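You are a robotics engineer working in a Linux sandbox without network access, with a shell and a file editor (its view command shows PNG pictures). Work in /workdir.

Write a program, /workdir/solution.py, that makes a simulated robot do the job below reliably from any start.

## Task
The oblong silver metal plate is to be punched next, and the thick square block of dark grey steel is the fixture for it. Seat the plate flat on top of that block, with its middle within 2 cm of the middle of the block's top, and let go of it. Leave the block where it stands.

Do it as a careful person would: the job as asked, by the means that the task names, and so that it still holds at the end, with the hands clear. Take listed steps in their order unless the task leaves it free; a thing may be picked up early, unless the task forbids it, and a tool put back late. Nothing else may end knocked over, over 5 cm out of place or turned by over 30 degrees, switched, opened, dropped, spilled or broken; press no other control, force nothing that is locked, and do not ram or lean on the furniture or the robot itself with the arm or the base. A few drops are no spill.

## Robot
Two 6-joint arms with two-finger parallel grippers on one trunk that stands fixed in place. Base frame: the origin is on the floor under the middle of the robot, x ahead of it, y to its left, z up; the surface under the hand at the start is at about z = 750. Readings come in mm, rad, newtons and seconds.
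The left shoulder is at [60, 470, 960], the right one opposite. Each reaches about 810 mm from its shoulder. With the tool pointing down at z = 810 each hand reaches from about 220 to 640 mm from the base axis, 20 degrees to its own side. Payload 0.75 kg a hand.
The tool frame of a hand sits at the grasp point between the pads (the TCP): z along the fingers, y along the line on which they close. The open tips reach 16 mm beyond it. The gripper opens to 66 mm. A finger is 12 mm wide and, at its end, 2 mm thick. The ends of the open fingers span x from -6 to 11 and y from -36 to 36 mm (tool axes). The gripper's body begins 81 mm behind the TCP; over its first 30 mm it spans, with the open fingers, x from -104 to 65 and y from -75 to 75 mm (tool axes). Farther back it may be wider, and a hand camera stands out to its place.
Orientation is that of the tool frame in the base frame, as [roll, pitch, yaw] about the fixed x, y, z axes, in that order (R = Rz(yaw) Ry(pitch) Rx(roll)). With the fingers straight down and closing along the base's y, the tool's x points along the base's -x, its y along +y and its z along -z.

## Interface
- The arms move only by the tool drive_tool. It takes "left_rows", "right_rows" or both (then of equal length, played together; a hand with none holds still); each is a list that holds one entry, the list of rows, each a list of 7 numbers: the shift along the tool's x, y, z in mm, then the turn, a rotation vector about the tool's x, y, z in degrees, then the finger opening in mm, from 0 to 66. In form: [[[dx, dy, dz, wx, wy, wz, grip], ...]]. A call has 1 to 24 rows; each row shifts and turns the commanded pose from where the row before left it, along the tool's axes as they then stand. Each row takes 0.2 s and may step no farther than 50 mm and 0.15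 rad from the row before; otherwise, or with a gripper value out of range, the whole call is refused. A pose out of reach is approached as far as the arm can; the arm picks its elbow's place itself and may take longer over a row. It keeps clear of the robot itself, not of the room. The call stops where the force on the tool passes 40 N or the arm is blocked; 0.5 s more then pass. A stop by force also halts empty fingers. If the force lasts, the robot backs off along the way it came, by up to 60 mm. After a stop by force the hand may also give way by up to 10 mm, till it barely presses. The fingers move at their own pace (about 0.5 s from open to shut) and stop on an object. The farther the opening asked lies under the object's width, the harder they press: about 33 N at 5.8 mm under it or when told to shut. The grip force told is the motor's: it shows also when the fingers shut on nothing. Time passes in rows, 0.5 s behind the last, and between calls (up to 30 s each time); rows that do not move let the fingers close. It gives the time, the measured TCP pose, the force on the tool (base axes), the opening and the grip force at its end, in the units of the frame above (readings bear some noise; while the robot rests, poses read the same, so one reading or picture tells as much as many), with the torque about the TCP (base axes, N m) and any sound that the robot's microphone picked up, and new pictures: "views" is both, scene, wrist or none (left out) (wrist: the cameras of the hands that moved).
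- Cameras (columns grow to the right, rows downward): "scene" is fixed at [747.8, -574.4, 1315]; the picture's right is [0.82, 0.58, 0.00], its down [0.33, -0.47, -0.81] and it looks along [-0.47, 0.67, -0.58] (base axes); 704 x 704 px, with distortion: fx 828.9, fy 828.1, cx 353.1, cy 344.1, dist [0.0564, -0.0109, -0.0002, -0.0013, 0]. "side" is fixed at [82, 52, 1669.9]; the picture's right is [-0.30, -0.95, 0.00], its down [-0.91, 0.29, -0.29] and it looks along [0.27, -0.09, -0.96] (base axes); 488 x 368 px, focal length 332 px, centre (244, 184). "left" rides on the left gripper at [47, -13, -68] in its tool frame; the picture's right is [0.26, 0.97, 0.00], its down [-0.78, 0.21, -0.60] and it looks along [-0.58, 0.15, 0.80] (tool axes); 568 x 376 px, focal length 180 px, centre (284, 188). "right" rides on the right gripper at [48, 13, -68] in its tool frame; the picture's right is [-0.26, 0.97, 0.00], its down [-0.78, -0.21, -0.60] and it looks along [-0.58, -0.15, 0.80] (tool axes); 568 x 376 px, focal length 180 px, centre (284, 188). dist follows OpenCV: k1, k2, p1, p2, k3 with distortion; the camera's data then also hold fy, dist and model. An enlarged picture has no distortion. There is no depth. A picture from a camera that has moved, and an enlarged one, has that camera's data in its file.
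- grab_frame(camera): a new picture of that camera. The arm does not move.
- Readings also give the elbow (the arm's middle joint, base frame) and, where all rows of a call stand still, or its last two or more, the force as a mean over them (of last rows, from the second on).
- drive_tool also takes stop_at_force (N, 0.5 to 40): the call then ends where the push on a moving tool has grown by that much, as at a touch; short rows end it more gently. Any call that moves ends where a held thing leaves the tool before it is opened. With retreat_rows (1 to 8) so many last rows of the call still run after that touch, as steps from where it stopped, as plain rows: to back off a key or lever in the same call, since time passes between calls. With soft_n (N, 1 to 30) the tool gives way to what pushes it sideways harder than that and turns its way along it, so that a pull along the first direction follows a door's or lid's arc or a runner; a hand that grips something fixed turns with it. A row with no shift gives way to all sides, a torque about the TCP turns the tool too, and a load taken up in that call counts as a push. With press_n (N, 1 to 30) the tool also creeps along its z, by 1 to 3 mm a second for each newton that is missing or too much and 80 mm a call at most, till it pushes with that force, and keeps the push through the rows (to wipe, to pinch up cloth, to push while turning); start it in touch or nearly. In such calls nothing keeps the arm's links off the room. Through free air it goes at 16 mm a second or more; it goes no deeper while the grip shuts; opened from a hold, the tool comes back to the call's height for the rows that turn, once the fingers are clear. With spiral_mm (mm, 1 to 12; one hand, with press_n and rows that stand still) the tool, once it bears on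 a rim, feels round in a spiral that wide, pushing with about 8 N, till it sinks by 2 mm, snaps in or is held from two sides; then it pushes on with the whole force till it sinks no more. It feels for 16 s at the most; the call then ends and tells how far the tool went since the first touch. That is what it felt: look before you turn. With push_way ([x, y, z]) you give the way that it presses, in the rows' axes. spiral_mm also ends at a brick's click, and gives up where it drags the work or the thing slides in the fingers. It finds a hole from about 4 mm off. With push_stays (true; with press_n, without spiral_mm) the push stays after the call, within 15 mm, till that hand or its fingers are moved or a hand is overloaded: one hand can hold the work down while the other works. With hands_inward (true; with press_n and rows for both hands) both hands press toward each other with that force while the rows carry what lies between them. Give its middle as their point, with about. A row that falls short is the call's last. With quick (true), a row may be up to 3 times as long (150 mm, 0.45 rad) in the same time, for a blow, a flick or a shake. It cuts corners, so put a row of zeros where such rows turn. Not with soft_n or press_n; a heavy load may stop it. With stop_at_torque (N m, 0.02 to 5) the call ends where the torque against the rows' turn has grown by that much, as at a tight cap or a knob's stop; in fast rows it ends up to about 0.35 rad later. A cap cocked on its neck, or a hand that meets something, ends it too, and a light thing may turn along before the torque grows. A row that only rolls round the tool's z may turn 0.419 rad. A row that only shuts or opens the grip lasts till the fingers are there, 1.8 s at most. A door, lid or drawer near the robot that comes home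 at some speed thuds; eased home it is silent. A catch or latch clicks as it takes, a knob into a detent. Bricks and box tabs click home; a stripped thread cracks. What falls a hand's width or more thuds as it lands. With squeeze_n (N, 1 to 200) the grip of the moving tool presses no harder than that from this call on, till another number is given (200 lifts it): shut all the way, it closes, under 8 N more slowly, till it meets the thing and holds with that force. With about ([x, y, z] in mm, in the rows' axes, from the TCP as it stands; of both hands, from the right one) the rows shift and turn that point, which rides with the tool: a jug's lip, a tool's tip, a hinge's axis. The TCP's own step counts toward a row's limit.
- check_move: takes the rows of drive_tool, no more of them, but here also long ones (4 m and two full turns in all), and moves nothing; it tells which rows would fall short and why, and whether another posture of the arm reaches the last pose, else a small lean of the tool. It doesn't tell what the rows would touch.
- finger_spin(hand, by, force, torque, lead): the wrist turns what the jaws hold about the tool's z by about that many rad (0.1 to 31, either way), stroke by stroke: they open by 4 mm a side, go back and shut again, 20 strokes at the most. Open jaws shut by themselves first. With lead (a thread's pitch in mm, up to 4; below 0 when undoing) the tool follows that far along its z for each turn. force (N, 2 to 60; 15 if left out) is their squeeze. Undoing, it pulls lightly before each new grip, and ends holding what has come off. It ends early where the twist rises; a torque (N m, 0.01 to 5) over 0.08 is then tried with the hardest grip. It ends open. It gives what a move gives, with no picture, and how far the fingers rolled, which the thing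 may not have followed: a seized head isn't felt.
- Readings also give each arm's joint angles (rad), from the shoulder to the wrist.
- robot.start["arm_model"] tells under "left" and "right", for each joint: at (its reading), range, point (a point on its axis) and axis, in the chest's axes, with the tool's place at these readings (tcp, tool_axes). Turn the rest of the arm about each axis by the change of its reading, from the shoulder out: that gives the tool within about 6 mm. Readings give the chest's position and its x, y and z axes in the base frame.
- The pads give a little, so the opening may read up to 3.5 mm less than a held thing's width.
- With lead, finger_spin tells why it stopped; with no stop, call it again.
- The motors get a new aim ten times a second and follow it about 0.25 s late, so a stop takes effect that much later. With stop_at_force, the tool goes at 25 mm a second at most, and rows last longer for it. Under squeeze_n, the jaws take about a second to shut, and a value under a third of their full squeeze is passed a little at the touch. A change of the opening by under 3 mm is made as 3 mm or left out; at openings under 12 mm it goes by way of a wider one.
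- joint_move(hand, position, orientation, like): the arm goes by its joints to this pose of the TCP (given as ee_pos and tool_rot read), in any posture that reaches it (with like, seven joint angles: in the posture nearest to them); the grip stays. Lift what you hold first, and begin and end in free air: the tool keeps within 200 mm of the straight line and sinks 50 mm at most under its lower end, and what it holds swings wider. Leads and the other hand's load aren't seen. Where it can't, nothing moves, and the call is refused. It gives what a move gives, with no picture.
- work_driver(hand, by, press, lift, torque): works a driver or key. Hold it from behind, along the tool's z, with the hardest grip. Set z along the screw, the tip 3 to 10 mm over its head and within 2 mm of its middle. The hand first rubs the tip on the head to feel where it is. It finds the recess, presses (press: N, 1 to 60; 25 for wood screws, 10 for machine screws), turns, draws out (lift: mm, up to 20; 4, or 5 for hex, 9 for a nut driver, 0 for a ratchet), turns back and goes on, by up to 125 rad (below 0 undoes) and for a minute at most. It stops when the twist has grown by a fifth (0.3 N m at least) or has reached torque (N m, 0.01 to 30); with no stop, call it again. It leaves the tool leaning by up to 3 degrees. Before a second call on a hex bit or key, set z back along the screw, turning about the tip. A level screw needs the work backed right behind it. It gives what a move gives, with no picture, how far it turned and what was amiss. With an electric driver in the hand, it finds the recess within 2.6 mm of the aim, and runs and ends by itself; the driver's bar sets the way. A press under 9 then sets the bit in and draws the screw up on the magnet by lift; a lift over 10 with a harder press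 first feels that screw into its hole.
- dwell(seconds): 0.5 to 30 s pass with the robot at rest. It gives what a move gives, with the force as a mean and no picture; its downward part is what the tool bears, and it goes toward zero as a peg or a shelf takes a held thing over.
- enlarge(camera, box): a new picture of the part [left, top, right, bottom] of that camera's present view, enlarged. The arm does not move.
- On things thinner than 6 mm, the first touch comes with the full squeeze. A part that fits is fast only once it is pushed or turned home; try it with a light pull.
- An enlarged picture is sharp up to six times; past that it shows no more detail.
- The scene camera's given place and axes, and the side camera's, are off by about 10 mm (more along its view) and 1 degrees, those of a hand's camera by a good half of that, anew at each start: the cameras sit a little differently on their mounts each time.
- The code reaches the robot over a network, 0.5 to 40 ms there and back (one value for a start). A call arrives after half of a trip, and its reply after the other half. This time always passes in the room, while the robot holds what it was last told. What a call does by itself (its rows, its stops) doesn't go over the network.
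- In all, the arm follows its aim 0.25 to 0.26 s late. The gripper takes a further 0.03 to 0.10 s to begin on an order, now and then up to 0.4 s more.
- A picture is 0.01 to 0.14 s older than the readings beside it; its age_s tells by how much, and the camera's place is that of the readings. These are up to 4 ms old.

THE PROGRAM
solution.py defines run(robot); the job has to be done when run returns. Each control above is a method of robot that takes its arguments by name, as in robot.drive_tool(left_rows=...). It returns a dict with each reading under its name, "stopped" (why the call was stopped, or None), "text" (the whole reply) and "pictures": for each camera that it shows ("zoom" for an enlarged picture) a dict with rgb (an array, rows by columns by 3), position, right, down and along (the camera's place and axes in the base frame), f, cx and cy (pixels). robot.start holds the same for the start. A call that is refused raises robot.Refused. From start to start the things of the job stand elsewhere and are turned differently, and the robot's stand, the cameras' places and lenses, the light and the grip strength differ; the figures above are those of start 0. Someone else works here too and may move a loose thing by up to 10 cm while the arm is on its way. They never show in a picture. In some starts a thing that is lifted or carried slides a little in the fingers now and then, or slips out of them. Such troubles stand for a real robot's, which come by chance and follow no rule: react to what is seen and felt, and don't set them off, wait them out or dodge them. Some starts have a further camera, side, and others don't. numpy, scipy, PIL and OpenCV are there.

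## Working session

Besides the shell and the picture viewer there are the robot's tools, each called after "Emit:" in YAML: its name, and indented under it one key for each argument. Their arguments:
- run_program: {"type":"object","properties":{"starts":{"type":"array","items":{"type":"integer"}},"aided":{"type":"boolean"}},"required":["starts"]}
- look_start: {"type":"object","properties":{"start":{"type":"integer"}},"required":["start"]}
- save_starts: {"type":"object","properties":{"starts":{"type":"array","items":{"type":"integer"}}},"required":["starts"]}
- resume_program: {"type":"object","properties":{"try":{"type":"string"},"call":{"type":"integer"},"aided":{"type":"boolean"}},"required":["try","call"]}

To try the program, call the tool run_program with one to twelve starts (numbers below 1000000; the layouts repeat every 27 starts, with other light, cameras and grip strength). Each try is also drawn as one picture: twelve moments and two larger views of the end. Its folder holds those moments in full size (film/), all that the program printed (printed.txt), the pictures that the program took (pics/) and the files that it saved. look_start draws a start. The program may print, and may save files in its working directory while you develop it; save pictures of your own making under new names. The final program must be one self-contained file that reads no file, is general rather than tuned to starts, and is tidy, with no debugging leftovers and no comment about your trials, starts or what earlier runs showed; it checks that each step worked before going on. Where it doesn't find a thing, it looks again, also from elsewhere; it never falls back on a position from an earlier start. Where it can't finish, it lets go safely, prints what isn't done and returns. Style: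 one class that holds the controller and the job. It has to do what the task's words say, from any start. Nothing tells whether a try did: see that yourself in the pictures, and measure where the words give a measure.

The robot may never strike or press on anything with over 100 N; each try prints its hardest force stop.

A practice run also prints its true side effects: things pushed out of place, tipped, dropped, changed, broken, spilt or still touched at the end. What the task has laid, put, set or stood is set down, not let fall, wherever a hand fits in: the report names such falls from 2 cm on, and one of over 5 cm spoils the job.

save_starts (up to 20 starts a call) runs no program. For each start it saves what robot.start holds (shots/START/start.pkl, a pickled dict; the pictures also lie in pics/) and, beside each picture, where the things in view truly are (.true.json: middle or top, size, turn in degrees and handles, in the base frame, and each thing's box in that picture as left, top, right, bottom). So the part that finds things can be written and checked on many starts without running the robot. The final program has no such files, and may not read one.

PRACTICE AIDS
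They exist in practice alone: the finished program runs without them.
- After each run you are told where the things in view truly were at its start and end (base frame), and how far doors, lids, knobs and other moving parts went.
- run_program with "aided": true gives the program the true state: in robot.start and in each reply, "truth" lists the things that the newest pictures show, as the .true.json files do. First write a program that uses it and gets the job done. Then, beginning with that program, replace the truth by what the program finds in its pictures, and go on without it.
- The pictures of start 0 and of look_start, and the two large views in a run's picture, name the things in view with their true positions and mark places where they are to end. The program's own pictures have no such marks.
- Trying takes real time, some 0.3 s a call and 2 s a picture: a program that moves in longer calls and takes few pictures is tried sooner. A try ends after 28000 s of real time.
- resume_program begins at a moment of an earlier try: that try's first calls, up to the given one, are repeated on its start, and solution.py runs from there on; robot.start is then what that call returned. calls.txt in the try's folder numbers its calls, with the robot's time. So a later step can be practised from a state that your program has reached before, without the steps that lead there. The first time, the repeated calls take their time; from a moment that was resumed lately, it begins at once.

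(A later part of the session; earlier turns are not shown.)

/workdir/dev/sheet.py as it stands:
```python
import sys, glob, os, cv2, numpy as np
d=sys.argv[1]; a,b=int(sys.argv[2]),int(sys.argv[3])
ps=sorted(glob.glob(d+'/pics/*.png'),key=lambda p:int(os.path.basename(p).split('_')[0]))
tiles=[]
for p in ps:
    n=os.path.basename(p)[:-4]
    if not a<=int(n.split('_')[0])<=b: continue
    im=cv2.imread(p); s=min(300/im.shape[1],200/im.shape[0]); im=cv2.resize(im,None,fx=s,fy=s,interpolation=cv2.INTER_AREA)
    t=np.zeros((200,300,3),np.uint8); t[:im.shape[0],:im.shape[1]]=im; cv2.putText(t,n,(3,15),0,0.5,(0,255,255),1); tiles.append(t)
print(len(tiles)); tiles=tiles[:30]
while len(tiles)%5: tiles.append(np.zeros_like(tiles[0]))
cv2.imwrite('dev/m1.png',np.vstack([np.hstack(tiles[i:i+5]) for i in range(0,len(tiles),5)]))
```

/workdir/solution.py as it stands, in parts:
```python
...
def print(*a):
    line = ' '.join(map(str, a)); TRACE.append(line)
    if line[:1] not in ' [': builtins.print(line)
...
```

Emit:
run_program:
  starts: [101,125,102,122,104,106,107,108]
  aided: true

```text
start 101: the program ran to its end; ended at 244 s after 264 calls; force stops 0; side effects: none; picture: runs/057_start101/film.png
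truly, at the start (base frame, mm): oblong blank backup plate middle [583.0, -98.0, 753.0], turned 143.0 degrees; punching block seat top [367.0, 87.0, 767.0], turned 127.0 degrees; steel punching block middle [367.0, 87.0, 760.0], turned 37.0 degrees; red display wedge middle [444.0, -35.0, 759.0], turned 180.0 degrees; touchscreen wallet side button middle [481.0, -157.0, 757.0], slid to -0.0 (shut 0.0, open 0.0); laminated guide board middle [507.0, 280.0, 752.0], turned 180.0 degrees; black touchscreen wallet middle [516.0, -187.0, 756.0], turned -169.0 degrees; orange opening pick middle [527.0, -154.0, 751.0], turned 176.0 degrees; clear usb dongle middle [558.0, -127.0, 755.0], turned 68.0 degrees; round power plug middle [509.0, -285.0, 755.0], turned 90.0 degrees; grey node computer middle [637.0, 292.0, 772.0], turned 178.0 degrees; handwritten note card middle [595.0, -179.0, 751.0], turned -176.0 degrees; cased miner fan middle [661.0, 44.0, 784.0], turned to 0.0 degrees (shut 0.0, open 360.0); cased miner middle [640.0, 38.0, 772.0], turned -165.0 degrees; black computer lid middle [718.0, 180.0, 774.0], turned -180.0 degrees; black mini computer middle [718.0, 180.0, 762.0], turned -180.0 degrees
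truly, at the end (base frame, mm): oblong blank backup plate middle [367.0, 86.0, 770.0], turned -53.0 degrees; punching block seat top [367.0, 86.0, 767.0], turned 127.0 degrees; white charging plug middle [511.0, -485.0, 754.0], turned 90.0 degrees; chip card reader middle [500.0, -566.0, 771.0], turned 180.0 degrees; automatic centre punch middle [533.0, 545.0, 758.0], turned 180.0 degrees; rubber stamp middle [460.0, -680.0, 790.0], turned -90.0 degrees; round power plug middle [509.0, -285.0, 755.0], turned 90.0 degrees; white charging lead middle [622.0, -440.0, 753.0]; laminated guide board middle [507.0, 280.0, 752.0], turned 180.0 degrees; teal chip card middle [620.0, -580.0, 753.0], turned 180.0 degrees; blue card tray middle [620.0, -580.0, 756.0], turned 180.0 degrees; grey plate tray middle [640.0, 485.0, 757.0], turned 180.0 degrees; round power lead middle [622.0, -331.0, 753.0]; microfibre cloth middle [316.0, 719.0, 753.0], its own corners [[145.0, 883.0, 753.0], [154.0, 559.0, 754.0], [477.0, 562.0, 754.0], [468.0, 885.0, 755.0]], 100% lying open; yellow washer tray middle [640.0, 600.0, 757.0], turned 180.0 degrees; grey node computer middle [637.0, 292.0, 772.0], turned 178.0 degrees
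truly, parts that move: touchscreen wallet side button slides from 0 (shut) to 0 (open) mm: -0 at the start, -0 to -0 on the way, -0 at the end; cased miner fan turns from 0 (shut) to 360 (open) degrees: 0 at the start, 0 to 0 on the way, 0 at the end; wallet on key slides from 0 (shut) to 1 (open) mm: -0 at the start, -0 to -0 on the way, -0 at the end; wallet ok key slides from 0 (shut) to 1 (open) mm: -0 at the start, -0 to -0 on the way, -0 at the end; wallet down key slides from 0 (shut) to 1 (open) mm: -0 at the start, -0 to -0 on the way, -0 at the end; wallet f key slides from 0 (shut) to 1 (open) mm: -0 at the start, -0 to -0 on the way, -0 at the end; wallet delete key slides from 0 (shut) to 1 (open) mm: -0 at the start, -0 to -0 on the way, -0 at the end; wallet up key slides from 0 (shut) to 1 (open) mm: -0 at the start, -0 to -0 on the way, -0 at the end
DROP r 57 lands [ 46.7 -37.7   5. ] tilt 38
Setback: dropped.
Setback: the plate is not seen where it was.
Setback: the plate is not seen where it was.
Setback: the plate is not seen where it was.
Setback: the plate is not seen where it was.
Setback: this hand cannot take the plate.
Setback: the plate did not come down over the pocket.
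The plate is seated in the block.
calls 264 time 244.4

start 125: the program ran to its end; ended at 288 s after 301 calls; force stops 0; side effects: none; picture: runs/057_start125/film.png
truly, at the start (base frame, mm): oblong blank backup plate middle [482.0, 343.0, 753.0], turned -172.0 degrees; punching block seat top [252.0, 151.0, 767.0], turned 34.0 degrees; steel punching block middle [252.0, 151.0, 760.0], turned -56.0 degrees; cased miner fan middle [436.0, 499.0, 784.0], turned to 0.0 degrees (shut 0.0, open 360.0); cased miner middle [426.0, 479.0, 772.0], turned -120.0 degrees; laminated guide board middle [161.0, 557.0, 752.0], turned -135.0 degrees; red display wedge middle [338.0, 289.0, 759.0], turned -135.0 degrees; black computer lid middle [380.0, 635.0, 774.0], turned -135.0 degrees; grey node computer middle [244.0, 657.0, 772.0], turned -137.0 degrees; black mini computer middle [380.0, 635.0, 762.0], turned -135.0 degrees; bare miner board fan middle [473.0, 597.0, 779.0], turned to 0.0 degrees (shut 0.0, open 360.0); bare miner board middle [459.0, 582.0, 769.0], turned -122.0 degrees; black server memory card middle [410.0, 665.0, 755.0], turned 135.0 degrees; clear usb dongle middle [484.0, 305.0, 755.0], turned 114.0 degrees; blue signer board middle [545.0, 420.0, 759.0], turned -136.0 degrees; white chip card middle [540.0, 538.0, 751.0], turned -126.0 degrees
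truly, at the end (base frame, mm): oblong blank backup plate middle [256.0, 152.0, 770.0], turned -56.0 degrees; punching block seat top [256.0, 152.0, 767.0], turned 34.0 degrees; cased miner fan middle [436.0, 499.0, 784.0], turned to 0.0 degrees (shut 0.0, open 360.0); cased miner middle [426.0, 479.0, 772.0], turned -120.0 degrees; bare miner board fan middle [473.0, 597.0, 779.0], turned to 0.0 degrees (shut 0.0, open 360.0); bare miner board middle [459.0, 582.0, 769.0], turned -122.0 degrees; black computer lid middle [380.0, 635.0, 774.0], turned -135.0 degrees; blue signer board middle [545.0, 420.0, 759.0], turned -136.0 degrees; white chip card middle [540.0, 538.0, 751.0], turned -126.0 degrees; black mini computer middle [380.0, 635.0, 762.0], turned -135.0 degrees; water can cap middle [656.0, 584.0, 926.0], turned -114.0 degrees; grey signer memory card middle [566.0, 439.0, 755.0], turned 134.0 degrees; stamped washer middle [580.0, 472.0, 752.0], turned -115.0 degrees; clear usb dongle middle [484.0, 305.0, 755.0], turned 114.0 degrees; blued backup plate middle [510.0, 630.0, 753.0], turned -127.0 degrees; red display wedge middle [338.0, 289.0, 759.0], turned -135.0 degrees
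truly, parts that move: cased miner fan turns from 0 (shut) to 360 (open) degrees: 0 at the start, 0 to 0 on the way, 0 at the end; bare miner board fan turns from 0 (shut) to 360 (open) degrees: 0 at the start, 0 to 0 on the way, 0 at the end; signer select button slides from 0 (shut) to 0 (open) mm: -0 at the start, -0 to -0 on the way, -0 at the end; wallet on key slides from 0 (shut) to 1 (open) mm: -0 at the start, -0 to -0 on the way, -0 at the end; wallet ok key slides from 0 (shut) to 1 (open) mm: -0 at the start, -0 to -0 on the way, -0 at the end; wallet down key slides from 0 (shut) to 1 (open) mm: -0 at the start, -0 to -0 on the way, -0 at the end; touchscreen wallet side button slides from 0 (shut) to 0 (open) mm: -0 at the start, -0 to -0 on the way, -0 at the end; spray bottle trigger turns from 0 (shut) to 20 (open) degrees: -0 at the start, -0 to -0 on the way, -0 at the end
DROP r 50 lands [-31.3  50.1   4. ] tilt 34
Setback: dropped.
Setback: the plate did not come down over the pocket.
Setback: the arm was stopped: stopped in row 10 (left hand): the held thing left the tool; the commanded pose is now the measured one.
The plate is seated in the block.
calls 301 time 288.2

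start 102: the program ran to its end; ended at 140 s after 137 calls; force stops 0; side effects: none; picture: runs/057_start102/film.png
truly, at the start (base frame, mm): oblong blank backup plate middle [633.0, -148.0, 753.0], turned 143.0 degrees; punching block seat top [384.0, 79.0, 767.0], turned -66.0 degrees; steel punching block middle [384.0, 79.0, 760.0], turned -156.0 degrees; laminated guide board middle [557.0, 230.0, 752.0], turned 180.0 degrees; red display wedge middle [494.0, -85.0, 759.0], turned 180.0 degrees; black touchscreen wallet middle [566.0, -237.0, 756.0], turned -169.0 degrees; orange opening pick middle [577.0, -204.0, 751.0], turned 176.0 degrees; round power plug middle [559.0, -335.0, 755.0], turned 90.0 degrees; clear usb dongle middle [608.0, -177.0, 755.0], turned 68.0 degrees; grey node computer middle [687.0, 242.0, 772.0], turned 178.0 degrees; handwritten note card middle [645.0, -229.0, 751.0], turned -176.0 degrees; cased miner middle [690.0, -12.0, 772.0], turned -165.0 degrees; cased miner fan middle [711.0, -6.0, 784.0], turned to 0.0 degrees (shut 0.0, open 360.0); signer select button middle [709.0, -139.0, 769.0], slid to -0.0 (shut 0.0, open 0.0); black computer lid middle [768.0, 130.0, 774.0], turned -180.0 degrees; wallet on key middle [719.0, -229.0, 766.0], slid to -0.0 (shut 0.0, open 1.0)
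truly, at the end (base frame, mm): oblong blank backup plate middle [385.0, 76.0, 770.0], turned 22.0 degrees; punching block seat top [384.0, 76.0, 767.0], turned -68.0 degrees; white charging plug middle [561.0, -535.0, 754.0], turned 90.0 degrees; chip card reader middle [550.0, -616.0, 771.0], turned 180.0 degrees; microfibre cloth middle [366.0, 669.0, 753.0], its own corners [[195.0, 833.0, 753.0], [204.0, 509.0, 754.0], [527.0, 512.0, 754.0], [518.0, 835.0, 755.0]], 100% lying open; round power plug middle [559.0, -335.0, 755.0], turned 90.0 degrees; rubber stamp middle [510.0, -730.0, 790.0], turned -90.0 degrees; white charging lead middle [672.0, -490.0, 753.0]; laminated guide board middle [557.0, 230.0, 752.0], turned 180.0 degrees; black touchscreen wallet middle [566.0, -237.0, 756.0], turned -169.0 degrees; round power lead middle [672.0, -381.0, 753.0]; teal chip card middle [670.0, -630.0, 753.0], turned 180.0 degrees; blue card tray middle [670.0, -630.0, 756.0], turned 180.0 degrees; orange opening pick middle [577.0, -204.0, 751.0], turned 176.0 degrees; grey node computer middle [687.0, 242.0, 772.0], turned 178.0 degrees; handwritten note card middle [645.0, -229.0, 751.0], turned -176.0 degrees
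truly, parts that move: cased miner fan turns from 0 (shut) to 360 (open) degrees: 0 at the start, 0 to 0 on the way, 0 at the end; signer select button slides from 0 (shut) to 0 (open) mm: -0 at the start, -0 to -0 on the way, -0 at the end; wallet on key slides from 0 (shut) to 1 (open) mm: -0 at the start, -0 to -0 on the way, -0 at the end; wallet ok key slides from 0 (shut) to 1 (open) mm: -0 at the start, -0 to -0 on the way, -0 at the end; touchscreen wallet side button slides from 0 (shut) to 0 (open) mm: -0 at the start, -0 to -0 on the way, -0 at the end; wallet f key slides from 0 (shut) to 1 (open) mm: -0 at the start, -0 to -0 on the way, -0 at the end; wallet down key slides from 0 (shut) to 1 (open) mm: -0 at the start, -0 to -0 on the way, -0 at the end; wallet delete key slides from 0 (shut) to 1 (open) mm: -0 at the start, -0 to -0 on the way, -0 at the end
DROP r 35 lands [-31.2  25.9  12. ] tilt 0
Setback: dropped.
The plate is seated in the block.
calls 137 time 140.1

start 122: the program ran to its end; ended at 192 s after 194 calls; force stops 0; side effects: none; picture: runs/057_start122/film.png
truly, at the start (base frame, mm): oblong blank backup plate middle [633.0, -148.0, 753.0], turned 143.0 degrees; punching block seat top [273.0, -3.0, 767.0], turned -43.0 degrees; steel punching block middle [273.0, -3.0, 760.0], turned -133.0 degrees; red display wedge middle [494.0, -85.0, 759.0], turned -180.0 degrees; black touchscreen wallet middle [566.0, -237.0, 756.0], turned -169.0 degrees; round power plug middle [560.0, -335.0, 755.0], turned 90.0 degrees; orange opening pick middle [577.0, -204.0, 751.0], turned 176.0 degrees; clear usb dongle middle [608.0, -177.0, 755.0], turned 69.0 degrees; laminated guide board middle [557.0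, 230.0, 752.0], turned 180.0 degrees; handwritten note card middle [645.0, -229.0, 751.0], turned -176.0 degrees; cased miner middle [690.0, -12.0, 772.0], turned -165.0 degrees; round power lead middle [672.0, -381.0, 753.0]; cased miner fan middle [711.0, -5.0, 784.0], turned to 0.0 degrees (shut 0.0, open 360.0); wallet on key middle [719.0, -228.0, 766.0], slid to -0.0 (shut 0.0, open 1.0); wallet ok key middle [720.0, -239.0, 766.0], slid to -0.0 (shut 0.0, open 1.0); signer select button middle [709.0, -138.0, 769.0], slid to -0.0 (shut 0.0, open 0.0)
truly, at the end (base frame, mm): oblong blank backup plate middle [273.0, -3.0, 770.0], turned 47.0 degrees; punching block seat top [273.0, -3.0, 767.0], turned -43.0 degrees; centre punch tip middle [523.0, 495.0, 758.0], slid to -0.0 (shut 0.0, open 12.0); automatic centre punch middle [583.0, 495.0, 758.0], turned 180.0 degrees; white charging plug middle [561.0, -535.0, 754.0], turned 90.0 degrees; microfibre cloth middle [366.0, 669.0, 753.0], its own corners [[195.0, 833.0, 753.0], [204.0, 509.0, 754.0], [527.0, 512.0, 754.0], [518.0, 835.0, 755.0]], 100% lying open; chip card reader middle [550.0, -616.0, 771.0], turned -180.0 degrees; round power plug middle [560.0, -335.0, 755.0], turned 90.0 degrees; rubber stamp middle [510.0, -730.0, 790.0], turned -90.0 degrees; laminated guide board middle [557.0, 230.0, 752.0], turned 180.0 degrees; black touchscreen wallet middle [566.0, -237.0, 756.0], turned -169.0 degrees; white charging lead middle [672.0, -489.0, 753.0]; grey plate tray middle [690.0, 435.0, 757.0], turned 180.0 degrees; round power lead middle [672.0, -381.0, 753.0]; yellow washer tray middle [690.0, 550.0, 757.0], turned -180.0 degrees; orange opening pick middle [577.0, -204.0, 751.0], turned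 176.0 degrees
truly, parts that move: cased miner fan turns from 0 (shut) to 360 (open) degrees: 0 at the start, 0 to 0 on the way, 0 at the end; wallet on key slides from 0 (shut) to 1 (open) mm: -0 at the start, -0 to -0 on the way, -0 at the end; wallet ok key slides from 0 (shut) to 1 (open) mm: -0 at the start, -0 to -0 on the way, -0 at the end; signer select button slides from 0 (shut) to 0 (open) mm: -0 at the start, -0 to -0 on the way, -0 at the end; centre punch tip slides from 0 (shut) to 12 (open) mm: -0 at the start, -0 to -0 on the way, -0 at the end; wallet f key slides from 0 (shut) to 1 (open) mm: -0 at the start, -0 to -0 on the way, -0 at the end; wallet down key slides from 0 (shut) to 1 (open) mm: -0 at the start, -0 to -0 on the way, -0 at the end; wallet delete key slides from 0 (shut) to 1 (open) mm: -0 at the start, -0 to -0 on the way, -0 at the end
DROP r 18 lands [-0.3 51.7  3. ] tilt 32
Setback: dropped.
Setback: the plate did not come down over the pocket.
The plate is seated in the block.
calls 194 time 191.8

start 104: the program ran to its end; ended at 167 s after 167 calls; force stops 0; side effects: none; picture: runs/057_start104/film.png
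truly, at the start (base frame, mm): oblong blank backup plate middle [633.0, -148.0, 753.0], turned 143.0 degrees; punching block seat top [316.0, -6.0, 767.0], turned 84.0 degrees; steel punching block middle [316.0, -6.0, 760.0], turned -6.0 degrees; round power plug middle [559.0, -335.0, 755.0], turned 90.0 degrees; black touchscreen wallet middle [566.0, -237.0, 756.0], turned -169.0 degrees; laminated guide board middle [557.0, 230.0, 752.0], turned 180.0 degrees; orange opening pick middle [577.0, -204.0, 751.0], turned 176.0 degrees; clear usb dongle middle [608.0, -177.0, 755.0], turned 68.0 degrees; red display wedge middle [494.0, -85.0, 759.0], turned 180.0 degrees; handwritten note card middle [645.0, -229.0, 751.0], turned -176.0 degrees; round power lead middle [672.0, -381.0, 753.0]; grey node computer middle [687.0, 242.0, 772.0], turned 178.0 degrees; clear keypad wallet middle [734.0, -258.0, 759.0], turned -178.0 degrees; signer select button middle [709.0, -139.0, 769.0], slid to -0.0 (shut 0.0, open 0.0); white charging lead middle [672.0, -490.0, 753.0]; cased miner middle [690.0, -12.0, 772.0], turned -165.0 degrees
truly, at the end (base frame, mm): oblong blank backup plate middle [316.0, -5.0, 770.0], turned 84.0 degrees; punching block seat top [316.0, -6.0, 767.0], turned 84.0 degrees; white charging plug middle [561.0, -535.0, 754.0], turned 90.0 degrees; automatic centre punch middle [583.0, 495.0, 758.0], turned 180.0 degrees; chip card reader middle [550.0, -616.0, 771.0], turned 180.0 degrees; microfibre cloth middle [366.0, 669.0, 753.0], its own corners [[195.0, 833.0, 753.0], [204.0, 509.0, 754.0], [527.0, 512.0, 754.0], [518.0, 835.0, 755.0]], 100% lying open; round power plug middle [559.0, -335.0, 755.0], turned 90.0 degrees; rubber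 stamp middle [510.0, -730.0, 790.0], turned -90.0 degrees; white charging lead middle [672.0, -490.0, 753.0]; spare washer middle [659.0, 534.0, 754.0], turned -95.0 degrees; spare washer middle [659.0, 566.0, 754.0], turned -146.0 degrees; round power lead middle [672.0, -381.0, 753.0]; black touchscreen wallet middle [566.0, -237.0, 756.0], turned -169.0 degrees; laminated guide board middle [557.0, 230.0, 752.0], turned 180.0 degrees; grey plate tray middle [690.0, 435.0, 757.0], turned 180.0 degrees; spare washer middle [690.0, 534.0, 754.0], turned -112.0 degrees
truly, parts that move: signer select button slides from 0 (shut) to 0 (open) mm: -0 at the start, -0 to -0 on the way, -0 at the end; cased miner fan turns from 0 (shut) to 360 (open) degrees: 0 at the start, 0 to 0 on the way, 0 at the end; wallet on key slides from 0 (shut) to 1 (open) mm: -0 at the start, -0 to -0 on the way, -0 at the end; wallet ok key slides from 0 (shut) to 1 (open) mm: -0 at the start, -0 to -0 on the way, -0 at the end; wallet down key slides from 0 (shut) to 1 (open) mm: -0 at the start, -0 to -0 on the way, -0 at the end; wallet f key slides from 0 (shut) to 1 (open) mm: -0 at the start, -0 to -0 on the way, -0 at the end; wallet delete key slides from 0 (shut) to 1 (open) mm: -0 at the start, -0 to -0 on the way, -0 at the end; wallet up key slides from 0 (shut) to 1 (open) mm: -0 at the start, -0 to -0 on the way, -0 at the end
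DROP r 56 lands [ 54.5 -30.5   2. ] tilt 30
Setback: dropped.
Setback: the arm was stopped: stopped in row 1 (right hand): the held thing left the tool; the commanded pose is now the measured one.
The plate is seated in the block.
calls 167 time 166.5

start 106: the program ran to its end; ended at 138 s after 130 calls; force stops 0; side effects: none; picture: runs/057_start106/film.png
truly, at the start (base frame, mm): oblong blank backup plate middle [583.0, -148.0, 753.0], turned 143.0 degrees; punching block seat top [399.0, 68.0, 767.0], turned -93.0 degrees; steel punching block middle [399.0, 68.0, 760.0], turned 177.0 degrees; red display wedge middle [444.0, -85.0, 759.0], turned 180.0 degrees; black touchscreen wallet middle [516.0, -237.0, 756.0], turned -169.0 degrees; orange opening pick middle [527.0, -204.0, 751.0], turned 176.0 degrees; clear usb dongle middle [558.0, -177.0, 755.0], turned 68.0 degrees; round power plug middle [509.0, -335.0, 755.0], turned 90.0 degrees; laminated guide board middle [507.0, 230.0, 752.0], turned 180.0 degrees; handwritten note card middle [595.0, -229.0, 751.0], turned -176.0 degrees; cased miner reset button middle [606.0, -50.0, 778.0], slid to -0.0 (shut 0.0, open 1.0); cased miner page button middle [623.0, -45.0, 778.0], slid to -0.0 (shut 0.0, open 1.0); signer select button middle [659.0, -139.0, 769.0], slid to -0.0 (shut 0.0, open 0.0); plain washer middle [678.0, -188.0, 752.0], turned 180.0 degrees; blue signer board middle [682.0, -139.0, 759.0], turned 179.0 degrees; grey node computer middle [637.0, 242.0, 772.0], turned 178.0 degrees
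truly, at the end (base frame, mm): oblong blank backup plate middle [399.0, 69.0, 770.0], turned 177.0 degrees; punching block seat top [399.0, 69.0, 767.0], turned -93.0 degrees; white charging plug middle [511.0, -535.0, 754.0], turned 90.0 degrees; chip card reader middle [500.0, -616.0, 771.0], turned 180.0 degrees; round power plug middle [509.0, -335.0, 755.0], turned 90.0 degrees; grey plate tray middle [640.0, 435.0, 757.0], turned 180.0 degrees; white charging lead middle [622.0, -490.0, 753.0]; rubber stamp middle [460.0, -730.0, 790.0], turned -90.0 degrees; round power lead middle [622.0, -381.0, 753.0]; laminated guide board middle [507.0, 230.0, 752.0], turned 180.0 degrees; black touchscreen wallet middle [516.0, -237.0, 756.0], turned -169.0 degrees; teal chip card middle [620.0, -630.0, 753.0], turned 180.0 degrees; blue card tray middle [620.0, -630.0, 756.0], turned 180.0 degrees; orange opening pick middle [527.0, -204.0, 751.0], turned 176.0 degrees; grey node computer middle [637.0, 242.0, 772.0], turned 178.0 degrees; bench dust brush middle [735.0, 500.0, 766.0], turned -90.0 degrees
truly, parts that move: cased miner reset button slides from 0 (shut) to 1 (open) mm: -0 at the start, -0 to -0 on the way, -0 at the end; cased miner page button slides from 0 (shut) to 1 (open) mm: -0 at the start, -0 to -0 on the way, -0 at the end; signer select button slides from 0 (shut) to 0 (open) mm: -0 at the start, -0 to -0 on the way, -0 at the end; cased miner fan turns from 0 (shut) to 360 (open) degrees: 0 at the start, 0 to 0 on the way, 0 at the end; wallet on key slides from 0 (shut) to 1 (open) mm: -0 at the start, -0 to -0 on the way, -0 at the end; wallet ok key slides from 0 (shut) to 1 (open) mm: -0 at the start, -0 to -0 on the way, -0 at the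 end; wallet down key slides from 0 (shut) to 1 (open) mm: -0 at the start, -0 to -0 on the way, -0 at the end; wallet f key slides from 0 (shut) to 1 (open) mm: -0 at the start, -0 to -0 on the way, -0 at the end
DROP r 25 lands [-25.9  15.7  12. ] tilt 0
Setback: dropped.
Setback: the plate is not seen where it was.
The plate is seated in the block.
calls 130 time 138.1

start 107: the program ran to its end; ended at 169 s after 175 calls; force stops 0; side effects: none; picture: runs/057_start107/film.png
truly, at the start (base frame, mm): oblong blank backup plate middle [633.0, -148.0, 753.0], turned 143.0 degrees; punching block seat top [309.0, 119.0, 767.0], turned 70.0 degrees; steel punching block middle [309.0, 119.0, 760.0], turned -20.0 degrees; red display wedge middle [494.0, -85.0, 759.0], turned 180.0 degrees; black touchscreen wallet middle [566.0, -237.0, 756.0], turned -169.0 degrees; orange opening pick middle [577.0, -204.0, 751.0], turned 176.0 degrees; round power plug middle [559.0, -335.0, 755.0], turned 90.0 degrees; clear usb dongle middle [608.0, -177.0, 755.0], turned 68.0 degrees; handwritten note card middle [645.0, -229.0, 751.0], turned -176.0 degrees; laminated guide board middle [557.0, 230.0, 752.0], turned 180.0 degrees; wallet on key middle [719.0, -229.0, 766.0], slid to -0.0 (shut 0.0, open 1.0); wallet ok key middle [720.0, -239.0, 766.0], slid to -0.0 (shut 0.0, open 1.0); wallet down key middle [720.0, -250.0, 766.0], slid to -0.0 (shut 0.0, open 1.0); round power lead middle [672.0, -381.0, 753.0]; wallet f key middle [730.0, -228.0, 766.0], slid to -0.0 (shut 0.0, open 1.0); wallet delete key middle [730.0, -239.0, 766.0], slid to -0.0 (shut 0.0, open 1.0)
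truly, at the end (base frame, mm): oblong blank backup plate middle [308.0, 120.0, 770.0], turned 160.0 degrees; punching block seat top [307.0, 120.0, 767.0], turned 70.0 degrees; centre punch tip middle [523.0, 495.0, 758.0], slid to -0.0 (shut 0.0, open 12.0); white charging plug middle [561.0, -535.0, 754.0], turned 90.0 degrees; automatic centre punch middle [583.0, 495.0, 758.0], turned 180.0 degrees; chip card reader middle [550.0, -616.0, 771.0], turned 180.0 degrees; round power plug middle [559.0, -335.0, 755.0], turned 90.0 degrees; microfibre cloth middle [366.0, 669.0, 753.0], its own corners [[195.0, 833.0, 753.0], [204.0, 509.0, 754.0], [527.0, 512.0, 754.0], [518.0, 835.0, 755.0]], 100% lying open; rubber stamp middle [510.0, -730.0, 790.0], turned -90.0 degrees; white charging lead middle [672.0, -490.0, 753.0]; black touchscreen wallet middle [566.0, -237.0, 756.0], turned -169.0 degrees; spare washer middle [659.0, 534.0, 754.0], turned -95.0 degrees; round power lead middle [672.0, -381.0, 753.0]; laminated guide board middle [557.0, 230.0, 752.0], turned 180.0 degrees; grey plate tray middle [690.0, 435.0, 757.0], turned 180.0 degrees; spare washer middle [690.0, 534.0, 754.0], turned -112.0 degrees
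truly, parts that move: wallet on key slides from 0 (shut) to 1 (open) mm: -0 at the start, -0 to -0 on the way, -0 at the end; wallet ok key slides from 0 (shut) to 1 (open) mm: -0 at the start, -0 to -0 on the way, -0 at the end; wallet down key slides from 0 (shut) to 1 (open) mm: -0 at the start, -0 to -0 on the way, -0 at the end; wallet f key slides from 0 (shut) to 1 (open) mm: -0 at the start, -0 to -0 on the way, -0 at the end; wallet delete key slides from 0 (shut) to 1 (open) mm: -0 at the start, -0 to -0 on the way, -0 at the end; touchscreen wallet side button slides from 0 (shut) to 0 (open) mm: -0 at the start, -0 to -0 on the way, -0 at the end; cased miner reset button slides from 0 (shut) to 1 (open) mm: -0 at the start, -0 to -0 on the way, -0 at the end; signer select button slides from 0 (shut) to 0 (open) mm: -0 at the start, -0 to -0 on the way, -0 at the end
DROP r 23 lands [26.1 -7.5 12. ] tilt 0
Setback: dropped.
The plate is seated in the block.
calls 175 time 169.4

start 108: the program ran to its end; ended at 475 s after 816 calls; force stops 0; side effects: none; picture: runs/057_start108/film.png
truly, at the start (base frame, mm): oblong blank backup plate middle [583.0, -148.0, 753.0], turned 143.0 degrees; punching block seat top [259.0, 98.0, 767.0], turned -58.0 degrees; steel punching block middle [259.0, 98.0, 760.0], turned -148.0 degrees; red display wedge middle [444.0, -85.0, 759.0], turned 180.0 degrees; touchscreen wallet side button middle [481.0, -207.0, 757.0], slid to -0.0 (shut 0.0, open 0.0); laminated guide board middle [507.0, 230.0, 752.0], turned 180.0 degrees; black touchscreen wallet middle [516.0, -237.0, 756.0], turned -169.0 degrees; orange opening pick middle [527.0, -204.0, 751.0], turned 176.0 degrees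; cased miner reset button middle [606.0, -50.0, 778.0], slid to -0.0 (shut 0.0, open 1.0); clear usb dongle middle [558.0, -177.0, 755.0], turned 68.0 degrees; cased miner page button middle [623.0, -45.0, 778.0], slid to -0.0 (shut 0.0, open 1.0); round power plug middle [509.0, -335.0, 755.0], turned 90.0 degrees; cased miner middle [640.0, -12.0, 772.0], turned -165.0 degrees; cased miner fan middle [661.0, -6.0, 784.0], turned to 0.0 degrees (shut 0.0, open 360.0); grey node computer middle [637.0, 242.0, 772.0], turned 178.0 degrees; handwritten note card middle [595.0, -229.0, 751.0], turned -176.0 degrees
truly, at the end (base frame, mm): oblong blank backup plate middle [329.0, 127.0, 752.0], turned 28.0 degrees; punching block seat top [259.0, 98.0, 767.0], turned -58.0 degrees; centre punch tip middle [473.0, 495.0, 758.0], slid to -0.0 (shut 0.0, open 12.0); white charging plug middle [511.0, -535.0, 754.0], turned 90.0 degrees; automatic centre punch middle [533.0, 495.0, 758.0], turned 180.0 degrees; chip card reader middle [500.0, -616.0, 771.0], turned 180.0 degrees; round power plug middle [509.0, -335.0, 755.0], turned 90.0 degrees; microfibre cloth middle [316.0, 669.0, 753.0], its own corners [[145.0, 833.0, 753.0], [154.0, 509.0, 754.0], [477.0, 512.0, 754.0], [468.0, 835.0, 755.0]], 100% lying open; spare washer middle [609.0, 534.0, 754.0], turned -95.0 degrees; white charging lead middle [622.0, -490.0, 753.0]; rubber stamp middle [460.0, -730.0, 790.0], turned -90.0 degrees; spare washer middle [609.0, 566.0, 754.0], turned -146.0 degrees; round power lead middle [622.0, -381.0, 753.0]; grey plate tray middle [640.0, 435.0, 757.0], turned 180.0 degrees; spare washer middle [640.0, 534.0, 754.0], turned -112.0 degrees; yellow washer tray middle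 [640.0, 550.0, 757.0], turned 180.0 degrees
truly, parts that move: touchscreen wallet side button slides from 0 (shut) to 0 (open) mm: -0 at the start, -0 to -0 on the way, -0 at the end; cased miner reset button slides from 0 (shut) to 1 (open) mm: -0 at the start, -0 to -0 on the way, -0 at the end; cased miner page button slides from 0 (shut) to 1 (open) mm: -0 at the start, -0 to -0 on the way, -0 at the end; cased miner fan turns from 0 (shut) to 360 (open) degrees: 0 at the start, 0 to 0 on the way, 0 at the end; signer select button slides from 0 (shut) to 0 (open) mm: -0 at the start, -0 to -0 on the way, -0 at the end; wallet on key slides from 0 (shut) to 1 (open) mm: -0 at the start, -0 to -0 on the way, -0 at the end; wallet ok key slides from 0 (shut) to 1 (open) mm: -0 at the start, -0 to -0 on the way, -0 at the end; wallet f key slides from 0 (shut) to 1 (open) mm: -0 at the start, -0 to -0 on the way, -0 at the end
DROP r 21 lands [-74.7  12.5  -8. ] tilt 180
Setback: dropped.
Setback: the plate is not seen where it was.
Setback: the plate is nowhere to be seen.
Setback: the plate is nowhere to be seen.
Setback: the plate is nowhere to be seen.
Setback: the plate is nowhere to be seen.
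Setback: the plate is nowhere to be seen.
Setback: the plate is nowhere to be seen.
Setback: the plate is nowhere to be seen.
Setback: the plate is nowhere to be seen.
Not done: the plate is not seated flat in the block.
calls 816 time 475.0
```

```bash
cd /workdir; cat dev/sol.py dev/cls.py > solution.py; python3 dev/sheet.py runs/057_start108 36 75; grep -v NONE runs/057_start108/trace.txt | sed -n 20,50p | cut -c1-180
```

```text
13
  see#18 right plate P [ 582.  -135.3  762.1] [143.9   0.7  -0.3] TRUE [583.0, -148.0, 753.0] 143.0 0 B [259.0, 98.0] -148.0
    free 6.2 steps -1.7/-0.9/5.0 -2.0/-2.1/3.6 -2.0/-0.3/6.4 -1.6/-0.1/5.3 -1.9/-1.1/5.4 -1.9/-1.5/3.5 -1.5/-1.1/4.7 -0.8/-2.4/5.0 -0.0/-0.4/3.7
  creep 9 False left [ 0.4 -0.9  1.5] [ 0.1 -0.4 -0.1] F [-8.5, -2.9, 4.0]
    free 6.2 steps -2.0/-0.7/5.8 -1.8/-1.6/5.7 -1.8/-0.1/8.2 -1.1/0.0/9.7 -0.6/-0.1/10.1 -0.5/-0.2/9.3 -0.7/-0.1/9.0 -0.8/0.0/9.2 -0.7/0.0/8.1 -1.1/0.0/8.9 -0.8/-0.0/6.9 -1.4/0.0/9
  creep 14 False left [-0.9  1.3 -5.3] [ 0.   0.3 -0.2] F [4.3, -0.1, 6.9]
  grip 0 39.5 23.8
  see#45 right plate P [ 591.7 -132.6  798.3] [143.6   1.4  -3. ] tip [-3.5  0.4 -3. ] TRUE [594.0, -145.0, 789.0] 143.0 3 B [259.0, 98.0] -148.0
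  move [291. 113. 819.] lean 24 miss [ 2.7 -1.4 -4.1] [-0.9 -0.8  0.2] push 3.3 F [-15.0, -29.8, 1.0]
  grip 56.0 55.5 0.0
DROP r 21 lands [-74.7  12.5  -8. ] tilt 180
Setback: dropped.
  move [ 388. -476.  998.] lean 0 miss [-4.7  0.9 -6.8] [ 1.8  1.  -0.2] push 3.6 F [-12.8, 0.9, -5.4]
[52 60s] == inspect plate left
  move [270. 138. 883.] lean 15 miss [ 5.3  3.7 -1.8] [ 1.  -0.8  0.5] push 5.7 F [-5.0, 12.0, 1.4]
Setback: the plate is not seen where it was.
[61 64s] == locate plate left
  move [ 395.  470. 1001.] lean 0 miss [-1.2 -4.2 -7.7] [-1.3  0.7 -0.6] push 4.4 F [-13.9, -0.7, -5.2]
  move [256. 300. 931.] lean 25 miss [4.1 3.5 2.2] [ 0.4 -0.9  0.6] push -7.3 F [6.4, -9.0, 1.0]
  move [256.  30. 931.] lean 25 miss [-1.6  0.8 -7.2] [0.9 0.3 0. ] push 4.7 F [-2.6, 17.5, -0.9]
  move [446.  80. 931.] lean 25 miss [-1.8 -1.4 -1.3] [-0.2  0.5 -0.2] push 4.9 F [-12.8, 14.1, -0.9]
  move [446. 350. 931.] lean 25 miss [ 3.9 -1.2 -0.8] [-0.8  0.3 -0.3] push -9.0 F [14.7, -7.9, -1.4]
  move [ 395.  470. 1001.] lean 0 miss [-3.9 -0.4  0.4] [-0.6 -0.1 -0.1] push 3.5 F [-13.1, -1.2, -6.1]
  move [ 251. -306.  925.] lean 25 miss [ 3.8 -1.6  1.7] [-0.7 -1.1 -0.1] push -9.1 F [8.1, 9.9, 0.4]
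  move [251. -36. 925.] lean 25 miss [-2.4 -1.6 -5.9] [-0.8  0.3 -0.4] push 4.4 F [-0.9, -7.0, 2.2]
  move [441. -86. 925.] lean 25 miss [-0.2  1.8 -1.8] [0.3 0.7 0.5] push 5.5 F [-12.1, -14.4, -0.1]
  move [ 441. -356.  925.] lean 25 miss [ 1.1  2.9 -1.7] [ 0.5 -0.1  0.2] push -8.8 F [14.1, 7.5, -1.6]
Setback: the plate is nowhere to be seen.
[156 119s] == locate plate right
  move [ 388. -476.  998.] lean 0 miss [-2.8 -0.5 -0.5] [ 0.9  0.1 -0.2] push 3.1 F [-12.4, 2.0, -6.0]
  move [256. 300. 931.] lean 25 miss [3.9 0.6 1. ] [ 0.6 -0.9  0.6] push -6.2 F [7.1, -8.2, 1.7]
  move [256.  30. 931.] lean 25 miss [-1.4  4.1 -6.9] [ 1.   0.  -0.2] push 3.5 F [-2.1, 17.6, -2.1]
```

View /workdir/dev/m1.png

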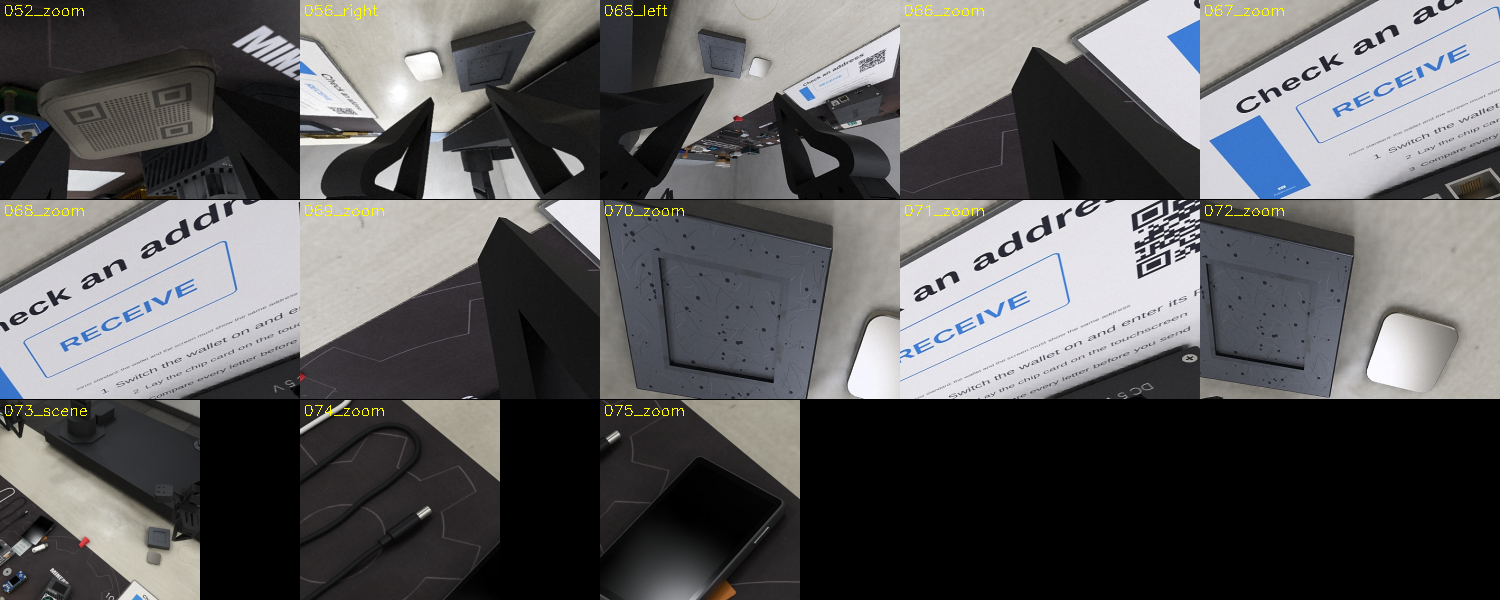

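```bash
cd /workdir; cat dev/sol.py dev/cls.py > solution.py; python3 - <<'EOF'
import re,ast
s=open('solution.py').read()
t=ast.parse(s)
names=set()
for n in ast.walk(t):
    if isinstance(n,ast.FunctionDef): names.add(n.name)
for n in t.body:
    if isinstance(n,ast.Assign):
        for x in ast.walk(n.targets[0]):
            if isinstance(x,ast.Name): names.add(x.id)
    if isinstance(n,(ast.Import,ast.ImportFrom)):
        for a in n.names: names.add(a.asname or a.name)
print([n for n in names if len(re.findall(r'\b'+n+r'\b',s))<2], max(map(len,s.splitlines())), len(s.splitlines()))
print(re.findall(r'truth|pickle|open\(',s))
EOF
cp solution.py dev/final_v4.py; md5sum solution.py
```

```text
['__init__'] 123 942
[]
96e3633c2fe37f01f806914dcba19601  solution.py
```

Emit:
run_program:
  starts: [136,137,138,139,140,141,142,143,144,145,146,147]

```text
start 136: the program ran to its end; ended at 91 s after 92 calls; force stops 0; side effects: none; picture: runs/058_start136/film.png
truly, at the start (base frame, mm): oblong blank backup plate middle [583.0, -148.0, 753.0], turned 143.0 degrees; punching block seat top [272.0, -141.0, 767.0], turned 39.0 degrees; round power plug middle [509.0, -335.0, 755.0], turned 90.0 degrees; steel punching block middle [272.0, -141.0, 760.0], turned -51.0 degrees; white charging plug middle [511.0, -535.0, 754.0], turned 90.0 degrees; red display wedge middle [444.0, -85.0, 759.0], turned 180.0 degrees; black touchscreen wallet middle [516.0, -237.0, 756.0], turned -169.0 degrees; chip card reader middle [500.0, -616.0, 771.0], turned 180.0 degrees; round power lead middle [622.0, -381.0, 753.0]; orange opening pick middle [527.0, -204.0, 751.0], turned 176.0 degrees; white charging lead middle [622.0, -490.0, 753.0];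 handwritten note card middle [595.0, -229.0, 751.0], turned -176.0 degrees; clear usb dongle middle [558.0, -177.0, 755.0], turned 68.0 degrees; rubber stamp middle [460.0, -730.0, 790.0], turned -90.0 degrees; teal chip card middle [620.0, -630.0, 753.0], turned 180.0 degrees; blue card tray middle [620.0, -630.0, 756.0], turned 180.0 degrees
truly, at the end (base frame, mm): oblong blank backup plate middle [272.0, -140.0, 770.0], turned -141.0 degrees; punching block seat top [272.0, -140.0, 767.0], turned 39.0 degrees; white charging plug middle [511.0, -535.0, 754.0], turned 90.0 degrees; chip card reader middle [500.0, -616.0, 771.0], turned 180.0 degrees; round power plug middle [509.0, -335.0, 755.0], turned 90.0 degrees; microfibre cloth middle [316.0, 669.0, 753.0], its own corners [[145.0, 833.0, 753.0], [154.0, 509.0, 754.0], [477.0, 512.0, 754.0], [468.0, 835.0, 755.0]], 100% lying open; white charging lead middle [622.0, -490.0, 753.0]; round power lead middle [622.0, -381.0, 753.0]; grey plate tray middle [640.0, 435.0, 757.0], turned 180.0 degrees; rubber stamp middle [460.0, -730.0, 790.0], turned -90.0 degrees; yellow washer tray middle [640.0, 550.0, 757.0], turned 180.0 degrees; black touchscreen wallet middle [516.0, -237.0, 756.0], turned -169.0 degrees; laminated guide board middle [507.0, 230.0, 752.0], turned 180.0 degrees; teal chip card middle [620.0, -630.0, 753.0], turned 180.0 degrees; blue card tray middle [620.0, -630.0, 756.0], turned 180.0 degrees; orange opening pick middle [527.0, -204.0, 751.0], turned 176.0 degrees
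truly, parts that move: signer select button slides from 0 (shut) to 0 (open) mm: -0 at the start, -0 to -0 on the way, -0 at the end; cased miner fan turns from 0 (shut) to 360 (open) degrees: 0 at the start, 0 to 0 on the way, 0 at the end; wallet on key slides from 0 (shut) to 1 (open) mm: -0 at the start, -0 to -0 on the way, -0 at the end; wallet ok key slides from 0 (shut) to 1 (open) mm: -0 at the start, -0 to -0 on the way, -0 at the end; wallet down key slides from 0 (shut) to 1 (open) mm: -0 at the start, -0 to -0 on the way, -0 at the end; wallet f key slides from 0 (shut) to 1 (open) mm: -0 at the start, -0 to -0 on the way, -0 at the end; wallet delete key slides from 0 (shut) to 1 (open) mm: -0 at the start, -0 to -0 on the way, -0 at the end; wallet up key slides from 0 (shut) to 1 (open) mm: -0 at the start, -0 to -0 on the way, -0 at the end
The plate is seated in the block.

start 137: the program ran to its end; ended at 82 s after 86 calls; force stops 0; side effects: none; picture: runs/058_start137/film.png
truly, at the start (base frame, mm): oblong blank backup plate middle [583.0, -48.0, 753.0], turned 143.0 degrees; punching block seat top [321.0, 43.0, 767.0], turned -33.0 degrees; round power plug middle [509.0, -235.0, 755.0], turned 90.0 degrees; touchscreen wallet side button middle [481.0, -107.0, 757.0], slid to -0.0 (shut 0.0, open 0.0); steel punching block middle [321.0, 43.0, 760.0], turned -123.0 degrees; black touchscreen wallet middle [516.0, -137.0, 756.0], turned -169.0 degrees; red display wedge middle [444.0, 15.0, 759.0], turned 180.0 degrees; orange opening pick middle [527.0, -104.0, 751.0], turned 176.0 degrees; laminated guide board middle [507.0, 330.0, 752.0], turned 180.0 degrees; clear usb dongle middle [558.0, -77.0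, 755.0], turned 68.0 degrees; handwritten note card middle [595.0, -129.0, 751.0], turned -176.0 degrees; round power lead middle [622.0, -281.0, 753.0]; cased miner middle [640.0, 88.0, 772.0], turned -165.0 degrees; cased miner fan middle [661.0, 94.0, 784.0], turned to 0.0 degrees (shut 0.0, open 360.0); white charging lead middle [622.0, -390.0, 753.0]; clear keypad wallet middle [684.0, -158.0, 759.0], turned -178.0 degrees
truly, at the end (base frame, mm): oblong blank backup plate middle [322.0, 44.0, 770.0], turned 148.0 degrees; punching block seat top [322.0, 44.0, 767.0], turned -32.0 degrees; chip card reader middle [500.0, -516.0, 771.0], turned 180.0 degrees; white charging plug middle [511.0, -435.0, 754.0], turned 90.0 degrees; rubber stamp middle [460.0, -630.0, 790.0], turned -90.0 degrees; centre punch tip middle [473.0, 595.0, 758.0], slid to -0.0 (shut 0.0, open 12.0); automatic centre punch middle [533.0, 595.0, 758.0], turned 180.0 degrees; laminated guide board middle [507.0, 330.0, 752.0], turned 180.0 degrees; teal chip card middle [620.0, -530.0, 753.0], turned 180.0 degrees; blue card tray middle [620.0, -530.0, 756.0], turned 180.0 degrees; white charging lead middle [622.0, -390.0, 753.0]; round power plug middle [509.0, -235.0, 755.0], turned 90.0 degrees; grey plate tray middle [640.0, 535.0, 757.0], turned 180.0 degrees; grey node computer middle [637.0, 342.0, 772.0], turned 178.0 degrees; round power lead middle [622.0, -281.0, 753.0]; voucher card middle [615.0, -660.0, 751.0], turned 180.0 degrees
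truly, parts that move: touchscreen wallet side button slides from 0 (shut) to 0 (open) mm: -0 at the start, -0 to -0 on the way, -0 at the end; cased miner fan turns from 0 (shut) to 360 (open) degrees: 0 at the start, 0 to 0 on the way, 0 at the end; centre punch tip slides from 0 (shut) to 12 (open) mm: -0 at the start, -0 to -0 on the way, -0 at the end; signer select button slides from 0 (shut) to 0 (open) mm: -0 at the start, -0 to -0 on the way, -0 at the end; wallet on key slides from 0 (shut) to 1 (open) mm: -0 at the start, -0 to -0 on the way, -0 at the end; wallet ok key slides from 0 (shut) to 1 (open) mm: -0 at the start, -0 to -0 on the way, -0 at the end; wallet down key slides from 0 (shut) to 1 (open) mm: -0 at the start, -0 to -0 on the way, -0 at the end; wallet f key slides from 0 (shut) to 1 (open) mm: -0 at the start, -0 to -0 on the way, -0 at the end
The plate is seated in the block.

start 138: the program ran to its end; ended at 136 s after 135 calls; force stops 0; side effects: none; picture: runs/058_start138/film.png
truly, at the start (base frame, mm): oblong blank backup plate middle [583.0, -98.0, 753.0], turned 143.0 degrees; punching block seat top [314.0, 145.0, 767.0], turned 110.0 degrees; spray bottle trigger middle [210.0, -788.0, 975.0], turned to -0.0 degrees (shut 0.0, open 20.0); spray bottle middle [210.0, -825.0, 885.0], turned -90.0 degrees; rubber stamp middle [460.0, -680.0, 790.0], turned -90.0 degrees; sponge middle [340.0, -825.0, 766.0]; ink pad middle [463.0, -815.0, 759.0], turned -90.0 degrees; steel punching block middle [314.0, 145.0, 760.0], turned 21.0 degrees; laminated guide board middle [507.0, 280.0, 752.0], turned 180.0 degrees; chip card reader middle [500.0, -566.0, 771.0], turned -180.0 degrees; ink pad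 lid middle [537.0, -815.0, 753.0], turned to 180.0 degrees (shut 0.0, open 180.0); grey node computer middle [637.0, 293.0, 772.0], turned 178.0 degrees; white charging plug middle [511.0, -485.0, 754.0], turned 90.0 degrees; voucher card middle [615.0, -710.0, 751.0], turned -180.0 degrees; teal chip card middle [620.0, -580.0, 753.0], turned 180.0 degrees; blue card tray middle [620.0, -580.0, 756.0], turned -180.0 degrees
truly, at the end (base frame, mm): oblong blank backup plate middle [315.0, 145.0, 770.0], turned -159.0 degrees; punching block seat top [314.0, 145.0, 767.0], turned 111.0 degrees; chip card reader middle [500.0, -566.0, 771.0], turned -180.0 degrees; white charging plug middle [511.0, -485.0, 754.0], turned 90.0 degrees; automatic centre punch middle [533.0, 545.0, 758.0], turned 180.0 degrees; rubber stamp middle [460.0, -680.0, 790.0], turned -90.0 degrees; round power plug middle [510.0, -285.0, 755.0], turned 90.0 degrees; white charging lead middle [622.0, -439.0, 753.0]; laminated guide board middle [507.0, 280.0, 752.0], turned 180.0 degrees; teal chip card middle [620.0, -580.0, 753.0], turned 180.0 degrees; blue card tray middle [620.0, -580.0, 756.0], turned -180.0 degrees; grey plate tray middle [640.0, 485.0, 757.0], turned 180.0 degrees; spray bottle trigger middle [210.0, -788.0, 975.0], turned to -0.0 degrees (shut 0.0, open 20.0); round power lead middle [622.0, -331.0, 753.0]; grey node computer middle [637.0, 293.0, 772.0], turned 178.0 degrees; black touchscreen wallet middle [516.0, -187.0, 756.0], turned -169.0 degrees
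truly, parts that move: spray bottle trigger turns from 0 (shut) to 20 (open) degrees: -0 at the start, -0 to -0 on the way, -0 at the end; ink pad lid turns from 0 (shut) to 180 (open) degrees: 180 at the start, 180 to 180 on the way, 180 at the end; touchscreen wallet side button slides from 0 (shut) to 0 (open) mm: -0 at the start, -0 to -0 on the way, -0 at the end; cased miner fan turns from 0 (shut) to 360 (open) degrees: 0 at the start, 0 to 0 on the way, 0 at the end; wallet on key slides from 0 (shut) to 1 (open) mm: -0 at the start, -0 to -0 on the way, -0 at the end; wallet ok key slides from 0 (shut) to 1 (open) mm: -0 at the start, -0 to -0 on the way, -0 at the end; wallet down key slides from 0 (shut) to 1 (open) mm: -0 at the start, -0 to -0 on the way, -0 at the end; wallet f key slides from 0 (shut) to 1 (open) mm: -0 at the start, -0 to -0 on the way, -0 at the end
Setback: the plate is not seen where it was.
The plate is seated in the block.

start 139: the program ran to its end; ended at 167 s after 166 calls; force stops 0; side effects: none; picture: runs/058_start139/film.png
truly, at the start (base frame, mm): oblong blank backup plate middle [583.0, -98.0, 753.0], turned 143.0 degrees; punching block seat top [268.0, 124.0, 767.0], turned 4.0 degrees; spray bottle middle [210.0, -825.0, 885.0], turned -90.0 degrees; rubber stamp middle [460.0, -680.0, 790.0], turned -90.0 degrees; sponge middle [340.0, -825.0, 766.0]; ink pad middle [463.0, -815.0, 759.0], turned -90.0 degrees; steel punching block middle [268.0, 124.0, 760.0], turned -86.0 degrees; chip card reader middle [500.0, -566.0, 771.0], turned 180.0 degrees; ink pad lid middle [537.0, -815.0, 753.0], turned to 180.0 degrees (shut 0.0, open 180.0); red display wedge middle [444.0, -35.0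, 759.0], turned 180.0 degrees; voucher card middle [615.0, -710.0, 751.0], turned 180.0 degrees; white charging plug middle [511.0, -485.0, 754.0], turned 90.0 degrees; laminated guide board middle [507.0, 280.0, 752.0], turned 180.0 degrees; teal chip card middle [620.0, -580.0, 753.0], turned 180.0 degrees; blue card tray middle [620.0, -580.0, 756.0], turned 180.0 degrees; cased miner middle [640.0, 38.0, 772.0], turned -165.0 degrees
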